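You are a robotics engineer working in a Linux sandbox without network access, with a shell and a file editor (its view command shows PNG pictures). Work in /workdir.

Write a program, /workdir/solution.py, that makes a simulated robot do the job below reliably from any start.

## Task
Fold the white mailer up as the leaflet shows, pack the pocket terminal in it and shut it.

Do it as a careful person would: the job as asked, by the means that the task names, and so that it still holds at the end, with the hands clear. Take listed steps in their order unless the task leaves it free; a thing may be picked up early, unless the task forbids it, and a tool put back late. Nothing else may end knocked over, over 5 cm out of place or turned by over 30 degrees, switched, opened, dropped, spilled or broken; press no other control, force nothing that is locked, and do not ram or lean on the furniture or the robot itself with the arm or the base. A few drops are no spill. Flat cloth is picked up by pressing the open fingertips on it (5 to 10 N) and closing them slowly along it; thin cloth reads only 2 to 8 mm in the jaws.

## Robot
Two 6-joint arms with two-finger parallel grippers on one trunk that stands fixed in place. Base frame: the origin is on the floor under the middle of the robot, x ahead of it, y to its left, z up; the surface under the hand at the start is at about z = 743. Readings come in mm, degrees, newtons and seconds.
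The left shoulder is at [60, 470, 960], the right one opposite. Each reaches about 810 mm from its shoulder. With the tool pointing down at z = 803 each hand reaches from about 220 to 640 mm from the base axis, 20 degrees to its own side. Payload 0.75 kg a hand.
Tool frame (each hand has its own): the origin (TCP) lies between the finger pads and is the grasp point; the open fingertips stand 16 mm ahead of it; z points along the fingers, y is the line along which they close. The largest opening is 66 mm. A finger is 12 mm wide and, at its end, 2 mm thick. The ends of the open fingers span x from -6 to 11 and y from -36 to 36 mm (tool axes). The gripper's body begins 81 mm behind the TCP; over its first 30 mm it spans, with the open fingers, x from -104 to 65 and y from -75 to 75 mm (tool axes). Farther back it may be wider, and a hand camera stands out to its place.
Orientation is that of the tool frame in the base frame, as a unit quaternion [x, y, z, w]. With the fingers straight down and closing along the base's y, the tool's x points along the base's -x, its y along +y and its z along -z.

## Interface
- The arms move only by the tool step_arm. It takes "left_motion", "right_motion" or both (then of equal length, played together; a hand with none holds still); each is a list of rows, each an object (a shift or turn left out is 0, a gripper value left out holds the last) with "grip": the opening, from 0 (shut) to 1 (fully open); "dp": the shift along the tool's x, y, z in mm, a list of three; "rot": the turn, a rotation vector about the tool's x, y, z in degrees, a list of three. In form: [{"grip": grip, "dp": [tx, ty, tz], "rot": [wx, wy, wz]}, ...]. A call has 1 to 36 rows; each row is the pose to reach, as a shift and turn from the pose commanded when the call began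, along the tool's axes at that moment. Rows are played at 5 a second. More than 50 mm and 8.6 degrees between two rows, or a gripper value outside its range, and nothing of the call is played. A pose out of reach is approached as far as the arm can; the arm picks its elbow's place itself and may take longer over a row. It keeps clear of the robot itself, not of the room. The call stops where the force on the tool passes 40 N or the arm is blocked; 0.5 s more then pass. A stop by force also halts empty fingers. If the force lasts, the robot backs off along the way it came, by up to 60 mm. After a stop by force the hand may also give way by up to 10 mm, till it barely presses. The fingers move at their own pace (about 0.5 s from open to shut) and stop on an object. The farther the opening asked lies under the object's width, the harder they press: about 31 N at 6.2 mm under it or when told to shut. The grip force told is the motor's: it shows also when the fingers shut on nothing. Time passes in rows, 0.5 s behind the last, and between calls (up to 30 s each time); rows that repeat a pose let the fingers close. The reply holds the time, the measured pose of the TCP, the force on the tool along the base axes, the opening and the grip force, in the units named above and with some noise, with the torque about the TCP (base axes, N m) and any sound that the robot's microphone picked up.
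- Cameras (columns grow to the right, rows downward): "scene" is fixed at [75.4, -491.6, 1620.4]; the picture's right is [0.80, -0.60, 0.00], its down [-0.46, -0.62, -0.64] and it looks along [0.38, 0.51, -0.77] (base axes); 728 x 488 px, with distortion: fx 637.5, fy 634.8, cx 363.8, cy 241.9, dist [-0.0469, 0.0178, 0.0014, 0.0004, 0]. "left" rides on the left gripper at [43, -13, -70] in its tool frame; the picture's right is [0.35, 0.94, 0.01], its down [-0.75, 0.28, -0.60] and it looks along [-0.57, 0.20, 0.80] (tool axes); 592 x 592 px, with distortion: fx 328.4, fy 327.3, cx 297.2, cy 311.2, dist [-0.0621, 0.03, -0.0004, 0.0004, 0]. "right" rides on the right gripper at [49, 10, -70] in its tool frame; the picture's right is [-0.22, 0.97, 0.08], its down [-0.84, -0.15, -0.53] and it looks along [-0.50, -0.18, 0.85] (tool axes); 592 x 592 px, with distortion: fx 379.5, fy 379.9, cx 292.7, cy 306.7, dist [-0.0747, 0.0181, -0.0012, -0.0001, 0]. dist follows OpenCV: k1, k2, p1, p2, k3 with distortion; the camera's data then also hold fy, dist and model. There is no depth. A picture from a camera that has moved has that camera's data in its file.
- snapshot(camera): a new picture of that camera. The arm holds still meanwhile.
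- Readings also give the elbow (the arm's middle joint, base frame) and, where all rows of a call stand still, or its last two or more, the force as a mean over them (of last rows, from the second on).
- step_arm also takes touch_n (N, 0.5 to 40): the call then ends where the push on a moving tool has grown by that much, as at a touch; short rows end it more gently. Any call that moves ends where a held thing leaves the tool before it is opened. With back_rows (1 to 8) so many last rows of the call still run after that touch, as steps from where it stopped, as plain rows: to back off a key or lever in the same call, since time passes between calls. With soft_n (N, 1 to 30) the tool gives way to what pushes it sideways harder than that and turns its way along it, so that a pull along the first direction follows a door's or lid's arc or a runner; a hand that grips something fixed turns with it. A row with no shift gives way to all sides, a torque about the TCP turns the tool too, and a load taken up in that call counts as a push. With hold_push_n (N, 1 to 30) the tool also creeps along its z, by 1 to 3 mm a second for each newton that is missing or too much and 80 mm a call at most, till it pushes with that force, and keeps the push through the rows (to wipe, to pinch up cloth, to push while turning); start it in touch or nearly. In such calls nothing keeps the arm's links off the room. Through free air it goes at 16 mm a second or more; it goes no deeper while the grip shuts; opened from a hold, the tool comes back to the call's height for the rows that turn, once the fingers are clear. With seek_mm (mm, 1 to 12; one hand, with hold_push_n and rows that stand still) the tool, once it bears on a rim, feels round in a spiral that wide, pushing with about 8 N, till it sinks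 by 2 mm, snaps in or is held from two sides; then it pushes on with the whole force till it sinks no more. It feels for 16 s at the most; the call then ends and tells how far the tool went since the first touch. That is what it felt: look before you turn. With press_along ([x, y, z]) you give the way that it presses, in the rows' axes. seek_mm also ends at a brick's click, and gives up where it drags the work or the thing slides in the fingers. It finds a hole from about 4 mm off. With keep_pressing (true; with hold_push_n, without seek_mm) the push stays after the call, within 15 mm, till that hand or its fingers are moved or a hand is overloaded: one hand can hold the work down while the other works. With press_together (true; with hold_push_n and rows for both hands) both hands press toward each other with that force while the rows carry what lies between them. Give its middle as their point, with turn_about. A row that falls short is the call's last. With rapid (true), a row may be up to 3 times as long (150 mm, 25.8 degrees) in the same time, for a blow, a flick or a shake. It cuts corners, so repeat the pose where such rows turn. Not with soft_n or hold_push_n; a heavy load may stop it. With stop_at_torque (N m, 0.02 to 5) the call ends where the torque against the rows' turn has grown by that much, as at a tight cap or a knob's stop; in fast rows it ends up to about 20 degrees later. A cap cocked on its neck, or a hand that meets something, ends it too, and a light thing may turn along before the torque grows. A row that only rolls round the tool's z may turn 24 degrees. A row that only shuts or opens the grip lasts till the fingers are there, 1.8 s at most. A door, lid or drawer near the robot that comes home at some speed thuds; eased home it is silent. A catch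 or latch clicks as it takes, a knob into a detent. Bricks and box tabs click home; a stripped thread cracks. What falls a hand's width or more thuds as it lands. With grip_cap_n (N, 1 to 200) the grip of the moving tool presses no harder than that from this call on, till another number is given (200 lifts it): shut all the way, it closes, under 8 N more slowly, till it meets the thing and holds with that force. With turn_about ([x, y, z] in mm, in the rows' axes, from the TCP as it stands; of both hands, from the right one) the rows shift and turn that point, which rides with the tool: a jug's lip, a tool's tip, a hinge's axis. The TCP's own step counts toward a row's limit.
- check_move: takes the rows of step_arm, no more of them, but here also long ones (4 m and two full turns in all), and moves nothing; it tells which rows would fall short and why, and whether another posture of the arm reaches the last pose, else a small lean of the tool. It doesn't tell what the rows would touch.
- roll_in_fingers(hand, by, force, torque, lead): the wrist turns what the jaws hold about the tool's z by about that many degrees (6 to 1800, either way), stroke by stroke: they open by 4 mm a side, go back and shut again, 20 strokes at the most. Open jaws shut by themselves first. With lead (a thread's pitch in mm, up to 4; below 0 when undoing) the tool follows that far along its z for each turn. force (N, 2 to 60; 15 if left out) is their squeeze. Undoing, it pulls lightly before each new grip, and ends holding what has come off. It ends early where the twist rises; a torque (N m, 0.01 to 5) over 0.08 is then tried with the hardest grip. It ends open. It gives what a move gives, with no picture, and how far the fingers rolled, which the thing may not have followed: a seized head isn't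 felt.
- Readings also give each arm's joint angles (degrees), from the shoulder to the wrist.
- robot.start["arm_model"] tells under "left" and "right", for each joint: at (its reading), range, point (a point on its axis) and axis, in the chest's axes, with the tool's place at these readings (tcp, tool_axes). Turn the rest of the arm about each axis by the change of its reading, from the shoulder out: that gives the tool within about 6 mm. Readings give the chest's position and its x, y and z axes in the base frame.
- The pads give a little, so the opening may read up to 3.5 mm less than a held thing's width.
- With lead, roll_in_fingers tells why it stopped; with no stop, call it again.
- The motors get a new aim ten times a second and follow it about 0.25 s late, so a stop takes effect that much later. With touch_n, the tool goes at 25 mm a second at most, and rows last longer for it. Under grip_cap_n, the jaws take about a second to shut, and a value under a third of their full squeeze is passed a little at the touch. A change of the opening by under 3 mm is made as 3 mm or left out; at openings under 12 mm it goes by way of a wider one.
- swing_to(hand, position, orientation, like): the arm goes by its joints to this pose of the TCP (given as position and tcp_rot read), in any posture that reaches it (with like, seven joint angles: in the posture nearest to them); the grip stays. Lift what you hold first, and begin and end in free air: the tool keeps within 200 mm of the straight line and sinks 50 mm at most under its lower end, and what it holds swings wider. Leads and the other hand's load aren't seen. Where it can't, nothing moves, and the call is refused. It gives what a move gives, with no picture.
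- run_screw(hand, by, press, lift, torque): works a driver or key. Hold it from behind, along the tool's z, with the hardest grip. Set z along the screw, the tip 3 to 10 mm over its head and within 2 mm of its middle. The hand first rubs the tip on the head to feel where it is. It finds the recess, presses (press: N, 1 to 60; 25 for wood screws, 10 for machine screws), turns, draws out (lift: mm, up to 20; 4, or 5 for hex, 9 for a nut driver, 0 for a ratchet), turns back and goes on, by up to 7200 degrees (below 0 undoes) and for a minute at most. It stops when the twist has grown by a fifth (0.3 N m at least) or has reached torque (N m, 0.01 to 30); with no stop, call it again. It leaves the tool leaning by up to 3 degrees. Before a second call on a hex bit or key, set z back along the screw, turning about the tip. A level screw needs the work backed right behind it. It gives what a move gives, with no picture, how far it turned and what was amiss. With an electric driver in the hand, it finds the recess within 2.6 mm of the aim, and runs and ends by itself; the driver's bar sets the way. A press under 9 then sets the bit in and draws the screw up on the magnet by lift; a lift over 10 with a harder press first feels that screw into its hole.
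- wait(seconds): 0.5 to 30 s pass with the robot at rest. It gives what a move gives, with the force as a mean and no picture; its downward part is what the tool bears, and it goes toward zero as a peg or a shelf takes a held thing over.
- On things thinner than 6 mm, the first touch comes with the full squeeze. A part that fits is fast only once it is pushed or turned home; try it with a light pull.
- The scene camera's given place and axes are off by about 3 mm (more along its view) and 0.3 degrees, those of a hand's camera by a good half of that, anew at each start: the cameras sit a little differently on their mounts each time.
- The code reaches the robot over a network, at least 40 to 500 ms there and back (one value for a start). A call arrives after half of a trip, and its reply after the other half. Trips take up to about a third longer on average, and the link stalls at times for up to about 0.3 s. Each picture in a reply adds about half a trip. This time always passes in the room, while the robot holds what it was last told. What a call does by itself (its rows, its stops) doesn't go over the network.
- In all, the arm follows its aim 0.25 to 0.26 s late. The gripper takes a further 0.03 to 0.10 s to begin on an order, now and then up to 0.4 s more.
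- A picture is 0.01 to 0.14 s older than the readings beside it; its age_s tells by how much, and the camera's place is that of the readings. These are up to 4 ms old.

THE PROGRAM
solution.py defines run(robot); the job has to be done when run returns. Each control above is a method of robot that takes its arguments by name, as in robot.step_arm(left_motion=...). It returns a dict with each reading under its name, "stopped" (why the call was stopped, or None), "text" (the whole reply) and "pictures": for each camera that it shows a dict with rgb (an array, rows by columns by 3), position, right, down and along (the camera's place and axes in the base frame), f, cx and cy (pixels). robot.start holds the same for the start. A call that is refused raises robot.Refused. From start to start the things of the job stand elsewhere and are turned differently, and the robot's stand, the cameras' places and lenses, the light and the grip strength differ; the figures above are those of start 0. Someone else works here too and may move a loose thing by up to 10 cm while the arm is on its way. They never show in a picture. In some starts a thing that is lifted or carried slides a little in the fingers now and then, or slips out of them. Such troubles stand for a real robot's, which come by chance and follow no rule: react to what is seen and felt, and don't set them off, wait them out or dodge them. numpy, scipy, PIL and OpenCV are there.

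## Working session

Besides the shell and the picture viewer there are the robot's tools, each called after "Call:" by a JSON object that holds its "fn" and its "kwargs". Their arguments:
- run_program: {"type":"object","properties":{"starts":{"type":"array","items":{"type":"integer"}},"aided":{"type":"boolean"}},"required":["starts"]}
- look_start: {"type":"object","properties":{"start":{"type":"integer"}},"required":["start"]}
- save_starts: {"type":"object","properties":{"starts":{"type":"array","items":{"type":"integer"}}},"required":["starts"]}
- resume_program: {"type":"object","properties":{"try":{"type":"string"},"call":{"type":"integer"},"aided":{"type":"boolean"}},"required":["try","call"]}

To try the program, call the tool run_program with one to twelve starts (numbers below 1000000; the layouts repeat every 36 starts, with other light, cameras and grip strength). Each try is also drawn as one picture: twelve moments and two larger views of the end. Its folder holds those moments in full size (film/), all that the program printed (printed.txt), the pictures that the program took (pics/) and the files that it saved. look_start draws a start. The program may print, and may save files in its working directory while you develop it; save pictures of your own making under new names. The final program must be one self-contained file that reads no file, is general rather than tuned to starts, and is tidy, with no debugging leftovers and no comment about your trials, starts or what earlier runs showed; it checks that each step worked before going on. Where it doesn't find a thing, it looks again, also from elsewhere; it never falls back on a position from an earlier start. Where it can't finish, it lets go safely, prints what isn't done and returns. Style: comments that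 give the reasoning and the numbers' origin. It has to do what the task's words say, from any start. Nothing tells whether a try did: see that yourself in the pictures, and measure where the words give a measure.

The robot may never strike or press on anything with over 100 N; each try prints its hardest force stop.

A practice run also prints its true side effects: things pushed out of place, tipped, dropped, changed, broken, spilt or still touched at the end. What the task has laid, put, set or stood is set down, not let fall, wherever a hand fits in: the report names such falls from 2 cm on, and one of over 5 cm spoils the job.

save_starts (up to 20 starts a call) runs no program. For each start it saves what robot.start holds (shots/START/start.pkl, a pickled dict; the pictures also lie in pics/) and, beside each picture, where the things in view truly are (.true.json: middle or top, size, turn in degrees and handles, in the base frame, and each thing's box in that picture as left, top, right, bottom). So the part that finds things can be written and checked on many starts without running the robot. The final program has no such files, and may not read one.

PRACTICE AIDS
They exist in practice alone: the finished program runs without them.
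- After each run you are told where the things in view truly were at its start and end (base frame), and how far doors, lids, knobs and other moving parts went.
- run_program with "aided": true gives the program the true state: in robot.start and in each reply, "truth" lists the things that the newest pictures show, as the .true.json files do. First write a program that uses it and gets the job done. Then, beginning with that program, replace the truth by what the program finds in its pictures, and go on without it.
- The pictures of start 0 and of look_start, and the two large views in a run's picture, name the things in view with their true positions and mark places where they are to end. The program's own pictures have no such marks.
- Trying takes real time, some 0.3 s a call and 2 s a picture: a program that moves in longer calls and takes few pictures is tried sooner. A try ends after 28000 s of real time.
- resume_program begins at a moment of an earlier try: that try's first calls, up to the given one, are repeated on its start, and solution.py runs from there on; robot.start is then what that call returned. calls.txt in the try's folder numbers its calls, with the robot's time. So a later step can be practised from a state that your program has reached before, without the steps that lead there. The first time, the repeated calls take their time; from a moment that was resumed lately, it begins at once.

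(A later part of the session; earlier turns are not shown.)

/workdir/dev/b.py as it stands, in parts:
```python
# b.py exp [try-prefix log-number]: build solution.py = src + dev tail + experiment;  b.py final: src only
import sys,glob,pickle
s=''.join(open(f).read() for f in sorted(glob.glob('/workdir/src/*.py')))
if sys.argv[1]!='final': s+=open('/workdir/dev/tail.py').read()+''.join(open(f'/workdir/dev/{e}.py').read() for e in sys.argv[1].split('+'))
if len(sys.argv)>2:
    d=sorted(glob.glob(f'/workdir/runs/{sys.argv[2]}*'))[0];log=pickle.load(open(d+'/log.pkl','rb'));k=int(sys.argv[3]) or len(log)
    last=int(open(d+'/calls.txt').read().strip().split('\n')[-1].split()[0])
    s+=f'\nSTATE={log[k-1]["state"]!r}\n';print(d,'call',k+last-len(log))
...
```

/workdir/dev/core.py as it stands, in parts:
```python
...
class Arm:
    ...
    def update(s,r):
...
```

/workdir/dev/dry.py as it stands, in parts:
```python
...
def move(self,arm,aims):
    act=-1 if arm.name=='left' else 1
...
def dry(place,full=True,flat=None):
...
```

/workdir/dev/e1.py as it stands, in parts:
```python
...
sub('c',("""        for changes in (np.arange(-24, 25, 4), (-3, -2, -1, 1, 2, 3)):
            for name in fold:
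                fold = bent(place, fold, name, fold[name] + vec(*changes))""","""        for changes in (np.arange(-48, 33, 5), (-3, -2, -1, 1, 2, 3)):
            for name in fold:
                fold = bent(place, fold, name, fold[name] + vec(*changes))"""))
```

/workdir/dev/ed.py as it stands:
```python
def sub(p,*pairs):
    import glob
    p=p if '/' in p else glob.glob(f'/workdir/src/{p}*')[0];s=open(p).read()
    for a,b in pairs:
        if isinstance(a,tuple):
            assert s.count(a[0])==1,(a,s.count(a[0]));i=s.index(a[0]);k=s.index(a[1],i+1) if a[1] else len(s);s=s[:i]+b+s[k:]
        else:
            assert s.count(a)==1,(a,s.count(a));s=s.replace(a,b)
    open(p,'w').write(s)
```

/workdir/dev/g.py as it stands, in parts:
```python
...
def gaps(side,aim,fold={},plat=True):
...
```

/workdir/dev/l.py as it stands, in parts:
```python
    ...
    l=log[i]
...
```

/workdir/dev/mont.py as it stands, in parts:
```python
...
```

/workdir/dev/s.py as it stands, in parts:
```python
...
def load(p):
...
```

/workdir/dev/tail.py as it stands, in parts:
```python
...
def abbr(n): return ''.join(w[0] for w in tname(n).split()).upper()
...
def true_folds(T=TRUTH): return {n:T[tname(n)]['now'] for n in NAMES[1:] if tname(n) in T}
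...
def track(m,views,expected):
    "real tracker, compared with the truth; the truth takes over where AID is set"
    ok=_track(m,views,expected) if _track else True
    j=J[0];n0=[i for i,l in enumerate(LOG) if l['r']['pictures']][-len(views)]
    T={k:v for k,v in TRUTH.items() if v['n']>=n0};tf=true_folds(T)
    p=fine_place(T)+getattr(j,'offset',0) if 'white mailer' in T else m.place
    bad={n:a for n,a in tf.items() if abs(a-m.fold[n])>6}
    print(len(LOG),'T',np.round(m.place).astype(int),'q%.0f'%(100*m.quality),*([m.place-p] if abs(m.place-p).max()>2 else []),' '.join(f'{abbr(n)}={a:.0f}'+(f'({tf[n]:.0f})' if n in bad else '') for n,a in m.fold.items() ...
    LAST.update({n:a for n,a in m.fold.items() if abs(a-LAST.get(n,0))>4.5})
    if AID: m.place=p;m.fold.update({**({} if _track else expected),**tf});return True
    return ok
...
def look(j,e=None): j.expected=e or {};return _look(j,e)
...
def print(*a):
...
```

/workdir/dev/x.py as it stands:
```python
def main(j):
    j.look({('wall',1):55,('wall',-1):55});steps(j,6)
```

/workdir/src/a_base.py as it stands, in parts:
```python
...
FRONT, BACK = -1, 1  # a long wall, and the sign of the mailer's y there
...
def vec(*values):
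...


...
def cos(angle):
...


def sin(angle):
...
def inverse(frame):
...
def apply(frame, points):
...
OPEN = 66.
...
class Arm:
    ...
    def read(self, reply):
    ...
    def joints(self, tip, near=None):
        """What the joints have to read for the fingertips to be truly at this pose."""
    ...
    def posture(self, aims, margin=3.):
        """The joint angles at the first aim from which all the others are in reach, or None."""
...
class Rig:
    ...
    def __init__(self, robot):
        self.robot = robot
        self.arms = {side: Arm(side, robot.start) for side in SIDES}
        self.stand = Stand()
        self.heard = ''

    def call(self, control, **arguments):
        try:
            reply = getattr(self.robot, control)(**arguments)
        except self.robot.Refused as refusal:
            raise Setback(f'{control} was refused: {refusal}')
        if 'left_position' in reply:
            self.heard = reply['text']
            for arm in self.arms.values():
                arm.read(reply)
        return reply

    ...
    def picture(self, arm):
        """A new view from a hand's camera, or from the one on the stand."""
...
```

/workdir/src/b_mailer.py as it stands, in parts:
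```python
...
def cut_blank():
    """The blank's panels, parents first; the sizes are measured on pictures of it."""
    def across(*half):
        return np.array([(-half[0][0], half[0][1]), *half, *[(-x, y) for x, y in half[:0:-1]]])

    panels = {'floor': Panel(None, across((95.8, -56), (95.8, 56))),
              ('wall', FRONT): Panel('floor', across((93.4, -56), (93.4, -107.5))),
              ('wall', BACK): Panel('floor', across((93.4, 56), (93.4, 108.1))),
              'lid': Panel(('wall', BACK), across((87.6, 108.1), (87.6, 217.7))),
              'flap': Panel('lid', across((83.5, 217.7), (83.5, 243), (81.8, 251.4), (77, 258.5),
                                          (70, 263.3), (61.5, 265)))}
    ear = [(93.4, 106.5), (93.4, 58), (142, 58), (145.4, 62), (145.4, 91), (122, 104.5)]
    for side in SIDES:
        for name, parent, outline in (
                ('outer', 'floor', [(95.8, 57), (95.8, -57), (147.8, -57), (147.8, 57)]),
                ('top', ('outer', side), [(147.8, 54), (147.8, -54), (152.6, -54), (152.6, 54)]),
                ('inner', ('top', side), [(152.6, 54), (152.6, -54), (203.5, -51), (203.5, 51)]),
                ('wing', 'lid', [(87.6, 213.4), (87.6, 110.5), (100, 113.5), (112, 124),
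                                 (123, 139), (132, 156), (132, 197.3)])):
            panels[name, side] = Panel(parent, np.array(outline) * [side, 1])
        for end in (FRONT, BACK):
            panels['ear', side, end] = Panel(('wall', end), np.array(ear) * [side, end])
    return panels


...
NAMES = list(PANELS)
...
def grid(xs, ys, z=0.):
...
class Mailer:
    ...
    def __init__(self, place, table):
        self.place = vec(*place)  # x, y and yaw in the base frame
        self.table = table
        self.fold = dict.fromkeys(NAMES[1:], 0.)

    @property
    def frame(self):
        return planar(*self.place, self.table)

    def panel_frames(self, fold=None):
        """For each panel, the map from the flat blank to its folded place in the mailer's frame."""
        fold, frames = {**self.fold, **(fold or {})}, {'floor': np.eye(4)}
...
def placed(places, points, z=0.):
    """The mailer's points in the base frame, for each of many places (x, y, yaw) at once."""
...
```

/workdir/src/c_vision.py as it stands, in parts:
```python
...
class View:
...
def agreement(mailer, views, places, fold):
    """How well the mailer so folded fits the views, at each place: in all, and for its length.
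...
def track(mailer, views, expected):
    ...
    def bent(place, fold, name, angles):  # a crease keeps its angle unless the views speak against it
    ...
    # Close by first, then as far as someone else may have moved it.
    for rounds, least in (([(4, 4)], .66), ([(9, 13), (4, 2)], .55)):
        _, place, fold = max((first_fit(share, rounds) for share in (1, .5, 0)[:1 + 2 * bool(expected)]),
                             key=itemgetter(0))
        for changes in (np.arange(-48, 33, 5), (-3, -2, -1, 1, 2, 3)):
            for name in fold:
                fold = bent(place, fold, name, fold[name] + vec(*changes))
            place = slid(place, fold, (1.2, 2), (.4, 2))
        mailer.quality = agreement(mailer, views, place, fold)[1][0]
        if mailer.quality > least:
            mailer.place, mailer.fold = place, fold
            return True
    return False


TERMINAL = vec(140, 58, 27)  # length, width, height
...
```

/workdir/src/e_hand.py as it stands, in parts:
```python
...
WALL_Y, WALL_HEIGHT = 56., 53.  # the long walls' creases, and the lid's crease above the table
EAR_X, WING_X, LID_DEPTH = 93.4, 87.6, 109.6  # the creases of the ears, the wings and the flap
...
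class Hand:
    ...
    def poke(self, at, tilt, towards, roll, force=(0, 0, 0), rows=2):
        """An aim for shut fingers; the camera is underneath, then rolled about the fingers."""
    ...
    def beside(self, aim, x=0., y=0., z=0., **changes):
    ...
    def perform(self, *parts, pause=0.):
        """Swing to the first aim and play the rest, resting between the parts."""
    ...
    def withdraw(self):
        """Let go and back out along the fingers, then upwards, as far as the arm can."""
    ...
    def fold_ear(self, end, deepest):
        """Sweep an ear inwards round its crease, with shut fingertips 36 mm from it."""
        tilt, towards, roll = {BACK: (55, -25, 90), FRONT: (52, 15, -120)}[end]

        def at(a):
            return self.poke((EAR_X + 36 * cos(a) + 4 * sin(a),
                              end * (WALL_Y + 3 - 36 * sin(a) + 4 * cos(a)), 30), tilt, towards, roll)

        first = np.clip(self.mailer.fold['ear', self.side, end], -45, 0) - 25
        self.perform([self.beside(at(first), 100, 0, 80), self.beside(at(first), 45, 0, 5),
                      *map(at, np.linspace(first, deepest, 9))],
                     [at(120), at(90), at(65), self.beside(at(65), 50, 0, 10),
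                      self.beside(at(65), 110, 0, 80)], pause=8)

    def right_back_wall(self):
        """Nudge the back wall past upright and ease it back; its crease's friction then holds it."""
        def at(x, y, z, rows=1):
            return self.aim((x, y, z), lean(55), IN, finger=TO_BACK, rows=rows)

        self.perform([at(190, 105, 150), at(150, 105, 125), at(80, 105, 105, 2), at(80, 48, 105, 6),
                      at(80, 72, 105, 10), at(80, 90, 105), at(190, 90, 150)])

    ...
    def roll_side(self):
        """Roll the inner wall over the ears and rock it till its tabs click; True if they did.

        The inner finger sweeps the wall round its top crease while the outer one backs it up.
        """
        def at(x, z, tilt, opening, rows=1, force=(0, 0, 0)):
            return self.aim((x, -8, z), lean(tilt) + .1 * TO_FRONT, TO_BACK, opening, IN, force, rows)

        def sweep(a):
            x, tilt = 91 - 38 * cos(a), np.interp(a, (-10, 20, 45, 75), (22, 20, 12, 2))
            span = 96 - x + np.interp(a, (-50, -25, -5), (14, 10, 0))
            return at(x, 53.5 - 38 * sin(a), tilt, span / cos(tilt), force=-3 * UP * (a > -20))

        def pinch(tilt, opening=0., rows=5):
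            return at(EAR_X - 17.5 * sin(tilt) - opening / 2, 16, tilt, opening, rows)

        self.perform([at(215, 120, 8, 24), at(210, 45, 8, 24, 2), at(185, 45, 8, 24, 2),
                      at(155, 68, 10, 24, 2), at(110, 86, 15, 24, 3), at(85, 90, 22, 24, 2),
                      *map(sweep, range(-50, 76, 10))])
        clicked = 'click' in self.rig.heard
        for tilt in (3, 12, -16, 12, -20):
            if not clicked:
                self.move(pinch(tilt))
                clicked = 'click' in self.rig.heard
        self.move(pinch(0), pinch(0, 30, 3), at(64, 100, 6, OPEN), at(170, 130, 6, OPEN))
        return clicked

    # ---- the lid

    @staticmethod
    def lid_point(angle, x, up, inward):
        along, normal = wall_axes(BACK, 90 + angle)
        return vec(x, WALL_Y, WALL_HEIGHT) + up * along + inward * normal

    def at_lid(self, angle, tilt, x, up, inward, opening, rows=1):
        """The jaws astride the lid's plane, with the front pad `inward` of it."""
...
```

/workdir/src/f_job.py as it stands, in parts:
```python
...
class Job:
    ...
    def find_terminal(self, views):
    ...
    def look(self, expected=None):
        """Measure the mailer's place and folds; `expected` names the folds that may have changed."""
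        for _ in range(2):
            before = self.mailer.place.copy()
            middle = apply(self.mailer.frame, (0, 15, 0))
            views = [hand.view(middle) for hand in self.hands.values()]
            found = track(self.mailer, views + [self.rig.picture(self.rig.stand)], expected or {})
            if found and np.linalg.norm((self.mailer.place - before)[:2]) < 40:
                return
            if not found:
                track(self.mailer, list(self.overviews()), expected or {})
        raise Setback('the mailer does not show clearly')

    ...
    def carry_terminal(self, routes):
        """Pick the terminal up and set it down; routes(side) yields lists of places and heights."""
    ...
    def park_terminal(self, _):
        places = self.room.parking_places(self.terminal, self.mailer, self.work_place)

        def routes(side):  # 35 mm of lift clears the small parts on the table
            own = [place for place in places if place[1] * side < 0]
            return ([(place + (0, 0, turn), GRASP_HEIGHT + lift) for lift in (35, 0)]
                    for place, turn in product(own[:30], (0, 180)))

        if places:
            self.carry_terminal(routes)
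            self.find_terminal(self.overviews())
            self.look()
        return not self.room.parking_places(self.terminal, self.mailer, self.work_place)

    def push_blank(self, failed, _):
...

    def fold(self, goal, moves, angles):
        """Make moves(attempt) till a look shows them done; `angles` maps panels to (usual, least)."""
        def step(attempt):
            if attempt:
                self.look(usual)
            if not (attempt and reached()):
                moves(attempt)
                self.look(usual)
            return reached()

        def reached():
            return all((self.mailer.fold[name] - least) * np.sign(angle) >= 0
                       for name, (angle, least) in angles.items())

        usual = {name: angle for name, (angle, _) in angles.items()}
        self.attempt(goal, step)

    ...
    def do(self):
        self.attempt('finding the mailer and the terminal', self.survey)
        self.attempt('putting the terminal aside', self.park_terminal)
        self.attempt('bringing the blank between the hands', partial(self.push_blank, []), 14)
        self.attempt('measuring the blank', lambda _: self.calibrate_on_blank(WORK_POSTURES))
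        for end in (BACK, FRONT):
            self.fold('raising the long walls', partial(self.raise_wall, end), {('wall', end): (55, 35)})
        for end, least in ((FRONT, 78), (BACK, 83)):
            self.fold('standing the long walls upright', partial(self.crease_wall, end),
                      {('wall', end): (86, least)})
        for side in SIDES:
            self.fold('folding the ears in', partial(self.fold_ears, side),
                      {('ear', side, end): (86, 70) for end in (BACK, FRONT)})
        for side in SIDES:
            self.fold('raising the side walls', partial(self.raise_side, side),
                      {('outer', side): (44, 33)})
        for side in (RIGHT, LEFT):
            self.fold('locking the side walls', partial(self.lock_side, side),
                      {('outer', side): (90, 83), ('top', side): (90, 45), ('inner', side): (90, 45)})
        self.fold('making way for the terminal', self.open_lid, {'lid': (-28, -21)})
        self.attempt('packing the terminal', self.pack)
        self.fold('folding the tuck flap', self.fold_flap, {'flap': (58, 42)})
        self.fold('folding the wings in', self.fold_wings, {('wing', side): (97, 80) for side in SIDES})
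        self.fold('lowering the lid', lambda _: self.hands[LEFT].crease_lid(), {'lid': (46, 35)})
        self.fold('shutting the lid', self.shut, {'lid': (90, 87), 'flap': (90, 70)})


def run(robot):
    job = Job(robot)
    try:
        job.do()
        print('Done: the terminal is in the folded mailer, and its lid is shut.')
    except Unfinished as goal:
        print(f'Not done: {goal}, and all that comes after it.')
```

```bash
cd /workdir/dev && cat ../runs/053*/printed.txt | cut -c1-220; python l.py 053 46 122 | cut -c1-200
```

```text
3 T [363  56 -88] q81 FW=55 BW=47 LBE=12 RFE=12  
17 T [363  56 -88] q79 FW=83 RFE=-3  
30 T [362  56 -88] q77 BW=82 TF=-6 LBE=-2  
33 T [363  56 -88] q76   
46 T [361  56 -88] q77   
66 T [382  50 -95] q77 BW=73 LOW=5 LWT=-6(1) LFE=14 LBE=83  
71 T [383  50 -95] q78 LWT=-9(1)  
85 T [383  50 -94] q77 FW=75 TF=-1 LWT=-9(1) LFE=90  
folding the ears in: the right arm was stopped: row 8 42N
108 T [387  54 -94] q80 FW=68 RBE=86  
122 T [390  58 -94] q80 LOW=-1 LWT=1 RFE=86  
138 T [364  53 -88] q77 FW=83 TF=-7(-0) LOW=39  
153 T [366  53 -88] q78 ROW=42  
  !! 162 ['heard: click, click']
169 T [369  53 -88] q79 FW=90 BW=90 TF=0 ROW=87 RWT=66(89) RIW=117(91)  
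  !! 176 ['heard: click, click']
183 T [372  54 -88] q78 LOW=90 LWT=91 LIW=95 LFE=106(90) RWT=66(89) RIW=117(91)  
194 T [365  54 -89] q73 L=-28 LFE=106(90) RWT=66(89) RIW=117(91)  
210 T [367  54 -89] q76 LFE=106(90) RWT=66(89) RIW=117(91)  
224 T [366  54 -89] q75 L=-6 TF=33(55) LFE=105(90) LBE=97(90) RWT=66(89) RIW=117(91)  
227 T [366  54 -89] q83 TF=55 LBE=97(90) RWT=66(89) RIW=118(91)  
241 T [369  59 -90] q83 LLW=96 LFE=105(90) LBE=98(90) RWT=66(89) RIW=118(91) RLW=101  
247 T [371  59 -90] q81 L=38 LFE=105(90) RWT=64(89) RIW=75(91)  
258 T [368  56 -92] q82 L=88 TF=89 LLW=128(92) LFE=102(90) LBE=105 RWT=91 RIW=92 RLW=124(103)  
cpu 59
47 swin hold_down L [-154   18  167] e [-1.1  0.  -0.6] F [1 1 0] w66 R [154  16 167] e [ 17.  -16.7 -55.3] F [0 0 2] w66 
48 step hold_down L [-154   18  167] e [-1.1  0.  -0.5] F [1 2 0] w66 R [162   0   4] e [-1.1  0.3  0.2] F [ 4 -1 14] w66 
49 step hold_down L [-154   18  167] e [-1.1  0.  -0.5] F [2 2 0] w66 R [162   0   4] e [-1.   0.4  0.2] F [ 0  0 18] w66 
50 swin park L [-154   18  167] e [-196.8  106.9  163.5] F [ 1 -1 -1] w66 R [162   0   4] e [-1.   0.4  0.2] F [ 2 -1 18] w66 
51 swin fold_ear L [-349  124  330] e [ 87.   39.  186.4] F [ 0 -1 -1] w66 R [162   0   4] e [-1.   0.4  0.2] F [ 1  1 18] w66 
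52 swin fold_ear L [-261  164  515] e [  37.   -85.7 -408. ] F [0 0 0] w66 R [162   0   4] e [-1.   0.4  0.2] F [ 0  0 17] w66 
53 step fold_ear L [-64  38  30] e [-2.1 -1.  -3. ] F [-1 -1  1] w0 R [162   0   4] e [-0.9  0.4  0.2] F [ 1  0 18] w66 
54 wait fold_ear L [-64  38  30] e [-2.  -0.9 -3. ] F [-1 -2  1] w0 R [162   0   4] e [-0.9  0.4  0.2] F [ 1  0 18] w66 
55 step fold_ear L [-222   28  110] e [-2.2  0.4 -1.2] F [ 1  1 -1] w0 R [162   0   4] e [-0.9  0.4  0.2] F [ 3  0 19] w66 
56 swin fold_ear L [-222   28  110] e [  -2.3 -104.4    1.3] F [ 1  0 -2] w0 R [162   0   4] e [-0.9  0.4  0.2] F [ 1 -1 18] w66 
57 step fold_ear L [-64 -38  30] e [-26.9  14.4  -5.2] F [-26  -3  12] w0 R [162   0   4] e [1.8 2.8 0.1] F [ 3 -1 20] w66 
58 wait fold_ear L [-64 -38  30] e [-26.5  15.   -5.4] F [-25  -2   8] w0 R [162   0   4] e [2.1 2.7 0.1] F [ 6 -1 22] w66 
59 step fold_ear L [-222  -28  110] e [-1.1 -1.4 -0.3] F [ 1  1 -2] w0 R [162   0   4] e [1.8 2.6 0.2] F [ 4 -1 22] w66 
60 step lift_off L [-222  -28  110] e [-1.6 -2.4 -0.6] F [ 1  2 -1] w0 R [190   0 114] e [-0.5 -2.2 -3.1] F [-2  2  0] w66 
72 swin hold_down L [-154   -3  167] e [-1.1 -0.4 -1.6] F [-1 -2  0] w66 R [152  32 167] e [ 18.8 -32.2 -54.7] F [-2  2 -1] w66 
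73 step hold_down L [-154   -3  167] e [-1.1 -0.4 -1.6] F [ 0 -2 -1] w66 R [162   0   4] e [0.4 0.8 0.1] F [ 6 -2 13] w66 
74 step hold_down L [-154   -3  167] e [-1.1 -0.4 -1.6] F [-1 -2  0] w66 R [162   0   4] e [ 0.5  0.9 -0. ] F [ 7 -1 22] w66 
75 swin fold_ear L [-154   -3  167] e [-71.6 -76.3 -59.5] F [0 0 0] w66 R [162   0   4] e [ 0.4  0.9 -0.1] F [ 7 -2 23] w66 
76 step fold_ear L [-62 -40  30] e [-1.7  0.8 -1.3] F [ 1  2 -2] w0 R [162   0   4] e [ 0.4  1.  -0.1] F [ 6 -2 23] w66 
77 wait fold_ear L [-62 -40  30] e [-1.9  0.5 -1.3] F [ 1  2 -2] w0 R [162   0   4] e [ 0.4  1.  -0.1] F [ 6 -3 22] w66 
78 step fold_ear L [-222  -28  110] e [-0.2  0.3  0.5] F [ 0  2 -1] w0 R [162   0   4] e [ 0.4  1.  -0.1] F [ 6 -3 21] w66 
79 step lift_off L [-222  -28  110] e [-0.7 -0.5  0.9] F [-1  2 -1] w0 R [190   0 115] e [ 0.3 -1.5 -1.6] F [-2  3 -1] w66 
86 swin hold_down L [-153   -2  167] e [-19.    1.9 -54.6] F [0 1 2] w66 R [153  32 167] e [ 1.2  0.6 -1.4] F [ 2 -2 -1] w66 
87 step hold_down L [-162    0    4] e [0.5 0.4 0.5] F [-2 -1 13] w66 R [153  32 167] e [ 1.2  0.6 -1.4] F [ 2 -2  0] w66 
88 step hold_down L [-162    0    4] e [0.4 0.4 0.3] F [-2  0 23] w66 R [153  32 167] e [ 1.2  0.6 -1.4] F [ 2 -2  0] w66 
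89 swin fold_ear L [-162    0    4] e [0.4 0.4 0.3] F [-2 -1 24] w66 R [153  32 167] e [ 71.6  44.3 -59.1] F [ 0  1 -2] w66 
90 step fold_ear L [-162    0    4] e [0.3 0.4 0.3] F [-3 -2 24] w66 R [64 38 30] e [ 0.2 -0.8 -1.5] F [ 3 -1  1] w0 
91 wait fold_ear L [-162    0    4] e [0.3 0.4 0.3] F [-1 -3 22] w66 R [64 38 30] e [ 0.6 -0.3 -1.8] F [ 3 -2  2] w0 
92 step fold_ear L [-162    0    4] e [0.3 0.5 0.3] F [-4 -1 25] w66 R [222  28 110] e [ 1.  -0.5 -1.4] F [ 0  2 -2] w0 
93 swin fold_ear L [-162    0    4] e [0.3 0.5 0.3] F [-1 -2 23] w66 R [222  28 110] e [   0.8 -107.5    0.4] F [-1 -1 -2] w0 
94 step fold_ear L [-162    0    4] e [-0.3  1.   0.7] F [-1  0  4] w66 R [ 64 -38  30] e [ 73.5 -44.4  -1.5] F [-1  0  0] w0 STOP
95 step withdraw L [-162    0    4] e [3.2 5.5 7.3] F [ 0  0 -2] w66 R [138 -82  29] e [ 0.1  0.1 -0.1] F [-1  0  1] w0 
96 step withdraw L [-187    0   74] e [ 1.4  7.2 15.3] F [ 1  3 -2] w66 R [138 -82  29] e [ 0.1  0.1 -0.1] F [0 1 0] w0 
97 step withdraw L [-237    0  124] e [ 0.7  5.1 17.2] F [ 0  2 -1] w66 R [138 -82  29] e [ 0.2  0.1 -0.2] F [0 1 0] w0 
98 step withdraw L [-307    0  164] e [-1.8  4.5 15.9] F [ 0  1 -2] w66 R [138 -82  29] e [ 0.2  0.2 -0.2] F [-1  1  0] w0 
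99 step withdraw L [-307    0  164] e [-1.8  4.5 16.3] F [ 1  1 -2] w66 R [138 -82  29] e [-1.   1.2  3.6] F [ 0  1 -3] w24 
100 step withdraw L [-307    0  164] e [-1.8  4.5 16.3] F [-1  0 -2] w66 R [183 -68  81] e [-1.7  1.6  8.5] F [ 0  1 -2] w24 
101 step withdraw L [-307    0  164] e [-1.8  4.5 16.3] F [ 1  0 -2] w66 R [233 -68 131] e [-1.8 -0.9  7.1] F [-1  1 -1] w24 
102 step withdraw L [-307    0  164] e [-1.8  4.5 16.3] F [ 0  0 -1] w66 R [303 -68 171] e [ 0.2  0.3 10.1] F [-1  2 -1] w24 
109 swin hold_down L [-149   -6  167] e [-22.3   5.5 -54.6] F [ 0 -1  0] w66 R [157  28 167] e [-0.9  0.9 -1.3] F [2 0 1] w66 
110 step hold_down L [-162    0    4] e [ 0.  -1.1  0.1] F [-4 -4 16] w65 R [157  28 167] e [-0.9  0.9 -1.3] F [ 1 -1  0] w66 
111 step hold_down L [-162    0    4] e [ 0.  -1.1  0. ] F [-3 -3 19] w66 R [157  28 167] e [-0.9  0.9 -1.3] F [ 1 -2  0] w66 
112 swin fold_ear L [-162    0    4] e [ 0.  -1.1  0. ] F [-4 -3 18] w66 R [157  28 167] e [  67.7 -107.1  -58.4] F [-1  2 -1] w66 
113 step fold_ear L [-162    0    4] e [-3.2  0.7  0.1] F [-5 -4 21] w66 R [ 62 -40  30] e [ 2.   2.5 -0.7] F [1 0 1] w0 
114 wait fold_ear L [-162    0    4] e [-3.2  0.7  0.1] F [-3 -4 22] w66 R [ 62 -40  30] e [ 1.9  2.5 -0.7] F [ 0 -1  2] w0 
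115 step fold_ear L [-162    0    4] e [-3.1  0.7  0.1] F [-5 -4 21] w66 R [222 -28 110] e [ 0.5  0.4 -2.9] F [-1  1 -1] w0 
116 step lift_off L [-190    0  115] e [-0.6 -1.  -3.9] F [ 0  3 -2] w66 R [222 -28 110] e [ 1.1 -0.2 -2.3] F [-1  2 -3] w0 
```

```bash
cd /workdir/dev && cat > u.py <<'E'
exec(open('s.py').read())
T={}
for n,v,t,j,w in load('053'):
    T.update(t)
    if 'view' not in w and n<125: print(n,T['white mailer']['tilt'],T['white mailer']['centre'][2],' '.join(f'{abbr(k)}={a:.1f}' for k,a in true_folds(T).items() if k[0] in('wall','outer','ear','top','inner')))
print(T['left front ear']);print(T['left outer wall']);print(T['front wall'])
E
python u.py; ls ../runs/053*/ ; cat ../runs/053*/*.txt | grep -i "ear" | head
```

```text
3 0 732.0 LOW=0.5 LWT=1.2 LIW=-0.0 LFE=0.0 LBE=10.9 ROW=0.0 RWT=1.3 RIW=0.0 RFE=12.3 RBE=0.0
17 0 732.0 LOW=0.1 LWT=1.2 LIW=-0.0 LFE=-1.0 LBE=10.9 ROW=0.0 RWT=0.9 RIW=-0.0 RFE=-2.3 RBE=0.0
30 0 732.0 LOW=0.1 LWT=1.2 LIW=1.3 LFE=-0.9 LBE=-2.1 ROW=0.0 RWT=-0.5 RIW=0.5 RFE=-2.2 RBE=-1.1
33 0 732.0 LOW=0.1 LWT=1.2 LIW=1.3 LFE=-0.9 LBE=-2.1 ROW=0.0 RWT=-0.5 RIW=0.5 RFE=-2.2 RBE=-1.1
46 0 732.0 LOW=0.1 LWT=1.2 LIW=1.2 LFE=-0.9 LBE=-1.9 ROW=0.0 RWT=-0.5 RIW=0.4 RFE=-2.2 RBE=-1.0
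66 0 732.0 LOW=0.0 LWT=1.3 LIW=1.3 LFE=12.0 LBE=84.5 ROW=0.0 RWT=-0.4 RIW=0.4 RFE=-2.2 RBE=-0.9
71 0 732.0 LOW=0.0 LWT=1.3 LIW=1.3 LFE=12.0 LBE=84.5 ROW=0.0 RWT=-0.4 RIW=0.4 RFE=-2.2 RBE=-0.9
85 0 732.0 LOW=0.0 LWT=1.3 LIW=1.3 LFE=89.3 LBE=84.5 ROW=0.0 RWT=-0.3 RIW=0.3 RFE=-2.2 RBE=-0.9
108 0 732.0 FW=68.6 BW=73.4 LOW=0.0 LWT=0.5 LIW=0.9 LFE=89.2 LBE=84.4 ROW=0.5 RWT=-0.3 RIW=0.3 RFE=0.8 RBE=87.1
122 0 732.0 FW=68.6 BW=73.4 LOW=0.0 LWT=-0.5 LIW=0.5 LFE=89.1 LBE=84.3 ROW=0.7 RWT=1.3 RIW=0.3 RFE=87.0 RBE=87.0
{'name': 'white mailer left front ear', 'centre': [333.0, 149.0, 757.0], 'handles': [[353.0, 149.0, 753.0]], 'moves': 'turns', 'axis': [0.02, 0.0, -1.0], 'pivot': [309.0, 150.0, 759.0], 'now': 89.5, 'shut_open': [90.0, 0.0]}
{'name': 'white mailer left outer wall', 'centre': [365.0, 150.0, 758.0], 'moves': 'turns', 'axis': [1.0, -0.03, 0.0], 'pivot': [365.0, 150.0, 732.0], 'now': 89.5, 'shut_open': [90.0, 0.0]}
{'name': 'white mailer front wall', 'centre': [305.0, 56.0, 758.0], 'moves': 'turns', 'axis': [0.03, 1.0, 0.0], 'pivot': [306.0, 56.0, 732.0], 'now': 89.0, 'shut_open': [90.0, 0.0]}
calls.txt
film
film.png
log.pkl
pics
printed.txt
solution.py
folding the ears in: the right arm was stopped: row 8 42N
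  !! 162 ['heard: click, click']
  !! 176 ['heard: click, click']
```

```bash
cd /workdir/dev && cat > u.py <<'E'
from g import *
j.mailer.place=vec(362,55,-88);j.mailer.table=732
def at(h,end,a,wall,post,r=36,z=30):
    return h.poke((EAR_X + r*cos(a)+4*sin(a), end*(WALL_Y+3-r*sin(a)+4*cos(a)), z),*post)
for end,post in((FRONT,(52,15,-120)),(BACK,(55,-25,90))):
  W='FW' if end==FRONT else 'BW'
  for wall in(83,73):
    h=j.hands[1]
    for a in(-25,-45):
      o=[]
      for dx in(45,30,20,10,0):
        G=gaps(1,h.beside(at(h,end,a,wall,post),dx,0,dx/9),{'FW':wall,'BW':wall,'RFE':-2,'RBE':-2})
        k=min(G,key=G.get);o.append(f'{dx}:{k}={G[k]:.0f}')
      print(end,wall,a,*o)
E
python u.py
```

```text
-1 83 -25 45:('t-1', 'RFE')=19 30:('t+1', 'RFE')=10 20:('t+1', 'RFE')=5 10:('t+1', 'RFE')=1 0:('f+1', 'RFE')=-2
-1 83 -45 45:('t+1', 'RFE')=20 30:('t+1', 'RFE')=13 20:('t+1', 'RFE')=9 10:('t+1', 'RFE')=5 0:('f+1', 'RFE')=2
-1 73 -25 45:('t-1', 'RFE')=18 30:('t+1', 'RFE')=8 20:('t+1', 'RFE')=2 10:('t+1', 'RFE')=-2 0:('f-1', 'RFE')=-5
-1 73 -45 45:('t+1', 'RFE')=16 30:('t+1', 'RFE')=10 20:('t+1', 'RFE')=6 10:('f+1', 'RFE')=2 0:('f+1', 'RFE')=-2
1 83 -25 45:('rail', 'table')=20 30:('t+1', 'RBE')=13 20:('t+1', 'RBE')=6 10:('f+1', 'RBE')=-1 0:('f+1', 'RBE')=-6
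1 83 -45 45:('rail', 'table')=20 30:('f+1', 'RBE')=14 20:('f+1', 'RBE')=7 10:('f+1', 'RBE')=-1 0:('f+1', 'RBE')=-5
1 73 -25 45:('t+1', 'RBE')=20 30:('t+1', 'RBE')=9 20:('t+1', 'RBE')=2 10:('t-1', 'RBE')=-1 0:('f+1', 'RBE')=-5
1 73 -45 45:('rail', 'table')=20 30:('t+1', 'RBE')=10 20:('f+1', 'RBE')=3 10:('f+1', 'RBE')=-4 0:('f+1', 'RBE')=-7
```

```bash
cd /workdir/dev && cat > u.py <<'E'
from g import *
j.mailer.place=vec(352,55,-88);j.mailer.table=732
for side in (1,-1):
 h=j.hands[side];S='LR'[side>0]
 for end,post in((FRONT,(52,15,-120)),(FRONT,(52,5,-120)),(FRONT,(52,0,-120)),(BACK,(55,-25,90)),(BACK,(55,-5,90))):
  for wall in(72,):
    o=[]
    for out in(25,32,40,48):
      g=[]
      for dx in(30,20,10,0):
        a=h.poke((EAR_X+38+dx,end*(WALL_Y+out),30+dx/9),*post)
        G=gaps(side,a,{'FW':wall,'BW':wall,S+'FE':-3,S+'BE':-3})
        k=min(G,key=G.get);g.append((G[k],k,min(v for k,v in G.items() if k[1]=='plat')))
      d,k,p=min(g);o.append(f'{out}:{"/".join(k)}={d:.0f} p{p:.0f} {"" if h.arm.posture([a]) is not None else "NO"}|')
    print(S,end,post,*o,np.round(h.arm.joints(a.pose)))
E
python u.py
```

```text
R -1 (52, 15, -120) 25:f-1/RFE=-0 p40 | 32:t+1/RFE=2 p40 | 40:t+1/RFE=8 p40 | 48:t+1/RFE=13 p38 | [ 43.  35. 123.  97.  46. -32.]
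R -1 (52, 5, -120) 25:t+1/RFE=-1 p40 | 32:f+1/RFE=4 p40 | 40:t+1/RFE=9 p36 | 48:t+1/RFE=16 p28 | [ 46.  33. 128. 114.  42. -39.]
R -1 (52, 0, -120) 25:t+1/RFE=-1 p40 | 32:t+1/RFE=5 p39 | 40:t+1/RFE=10 p31 | 48:t+1/RFE=16 p23 | [ 47.  33. 131. 123.  41. -42.]
R 1 (55, -25, 90) 25:f+1/RBE=-3 p40 | 32:f+1/RBE=-1 p40 | 40:f+1/RBE=5 p40 | 48:f+1/RBE=10 p40 | [ 36.  43. 106. 125.  31. 122.]
R 1 (55, -5, 90) 25:f+1/RBE=-0 p40 | 32:f+1/RBE=6 p40 | 40:f+1/RBE=13 p40 | 48:rail/table=15 p40 | [ 30.  47.  94.  89.  44. 139.]
L -1 (52, 15, -120) 25:f+1/LFE=-0 p40 | 32:t-1/LFE=2 p40 | 40:t-1/LFE=8 p33 | 48:t-1/LFE=13 p25 | [-28.  30. 140. -97.  50.  47.]
L -1 (52, 5, -120) 25:t-1/LFE=-1 p38 | 32:f-1/LFE=4 p31 | 40:t-1/LFE=9 p23 | 48:cam/plat=15 p15 | [ -31.   29.  145. -114.   50.   54.]
L -1 (52, 0, -120) 25:t-1/LFE=-1 p34 | 32:t-1/LFE=5 p27 | 40:t-1/LFE=10 p19 | 48:cam/plat=11 p11 NO| [ -33.   29.  148. -123.   50.   57.]
L 1 (55, -25, 90) 25:f-1/LBE=-3 p40 | 32:f-1/LBE=-1 p40 | 40:f-1/LBE=5 p40 | 48:f-1/LBE=10 p40 | [ -22.   36.  123. -125.   41. -111.]
L 1 (55, -5, 90) 25:f-1/LBE=-0 p40 | 32:f-1/LBE=6 p40 | 40:f+1/LBE=13 p40 | 48:rail/table=15 p40 | [ -16.   40.  111.  -91.   49. -125.]
```

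```bash
cd /workdir/dev && cat > u.py <<'E'
from ed import sub
sub('a',("        self.heard = ''\n","        self.clicks = 0\n"),
 ("""        if 'left_position' in reply:
            self.heard = reply['text']
""","""        self.clicks += reply['text'].count('click')
        if 'left_position' in reply:
"""))
sub('b',("""        self.fold = dict.fromkeys(NAMES[1:], 0.)
""","""        self.fold = dict.fromkeys(NAMES[1:], 0.)
        self.locked = set()  # the panels that tabs hold square

    def lock(self, side):
        self.locked |= {(part, side) for part in ('outer', 'top', 'inner')}
        self.locked |= {('ear', side, end) for end in (FRONT, BACK)}
        self.fold.update(dict.fromkeys(self.locked, 90.))
"""))
sub('c',("""            for name in fold:
                fold = bent(place, fold, name, fold[name] + vec(*changes))
""","""            for name in [name for name in fold if name not in mailer.locked]:
                fold = bent(place, fold, name, fold[name] + vec(*changes))
"""),("""        mailer.quality = agreement(mailer, views, place, fold)[1][0]
        if mailer.quality > least:
""","""        if agreement(mailer, views, place, fold)[1][0] > least:
"""))
sub('e',(("        first = np.clip(self.mailer.fold['ear'","    def right_back_wall"),"""        # Come square onto the ear from well outside: fingers that meet its edge end-on jam there.
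        outside = self.beside(at(0), 2, 38 * end)
        self.perform([self.beside(outside, 100, 0, 80), self.beside(outside, 40, 0, 5), outside,
                      *map(at, np.linspace(0, deepest, 8))],
                     [at(120), at(90), at(65), self.beside(at(65), 50, 0, 10),
                      self.beside(at(65), 110, 0, 80)], pause=1)

"""),
 ("rock it till its tabs click; True if they did.","rock it till both its tabs click."),
 ("""        self.perform([at(215, 120, 8, 24)""","""        both = self.rig.clicks + 2
        self.perform([at(215, 120, 8, 24)"""),
 (("        clicked = 'click' in self.rig.heard\n        for","    # ---- the lid"),"""        for tilt in (3, 12, -16, 12, -20):
            if self.rig.clicks < both:
                self.move(pinch(tilt))
        self.move(pinch(0), pinch(0, 30, 3), at(64, 100, 6, OPEN), at(170, 130, 6, OPEN))

"""))
sub('f',
 ("""            found = track(self.mailer, views + [self.rig.picture(self.rig.stand)], expected or {})
            if found and np.linalg.norm((self.mailer.place - before)[:2]) < 40:
                return
""","""            found = track(self.mailer, views + [self.rig.picture(self.rig.stand)], expected or {})
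            if found and np.linalg.norm((self.mailer.place - before)[:2]) < 40:
                return views
"""),
 ("""    def fold(self, goal, moves, angles):
""","""    def fold(self, goal, moves, angles, clicks=0):
"""),
 ("""            return all((self.mailer.fold[name] - least) * np.sign(angle) >= 0
                       for name, (angle, least) in angles.items())

""","""            return self.rig.clicks >= clicks and all(
                (self.mailer.fold[name] - least) * np.sign(angle) >= 0
                for name, (angle, least) in angles.items())

        clicks += self.rig.clicks
"""),
 ("""        self.carry_terminal(routes)
        self.look()
        return True
""","""        self.carry_terminal(routes)
        self.find_terminal(self.look())
        corners = placed(self.terminal, grid((-1, 1), (-1, 1)).reshape(-1, 3) * TERMINAL / 2)
        return outside(NAMES.index('floor'), apply(inverse(self.mailer.frame), corners)).max() < 3
"""),
 ("""        for end, least in ((FRONT, 78), (BACK, 83)):
""","""        for end in (FRONT, BACK):
"""),("(86, least)})","(84, 78)})"),
 ("""('top', side): (90, 45), ('inner', side): (90, 45)})
""","""('top', side): (90, 45), ('inner', side): (90, 45)},
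                      clicks=2)
            self.mailer.lock(side)
"""),("{'lid': (46, 35)}","{'lid': (42, 32)}"),("(90, 87)","(90, 85)"),
 ("""        print(f'Not done: {goal}, and all that comes after it.')
""","""        job.withdraw()
        print(f'Not done: {goal}, and all that comes after it.')
"""))
sub('/workdir/dev/tail.py',("'q%.0f'%(100*m.quality)","'q%.0f'%(100*agreement(m,views,m.place,m.fold)[1][0])"))
E
python u.py; echo 'def main(j): steps(j)' > x.py; python b.py x; python -c "
import dry
dry.dry((362,55,-88),False);dry.dry((350,55,-88),False)"
```

```text
Traceback (most recent call last):
  File "<string>", line 3, in <module>
    dry.dry((362,55,-88),False);dry.dry((350,55,-88),False)
    ~~~~~~~^^^^^^^^^^^^^^^^^^^^
  File "/workdir/dev/dry.py", line 50, in dry
    j.look();CHECK[0]=full;j.do();print(place,COUNT if full else '',' '.join(f'{"/".join(map(str,k))}={v}' for k,v in W.items()))
                           ~~~~^^
  File "<string>", line 1649, in do
TypeError: fold() got an unexpected keyword argument 'clicks'
```

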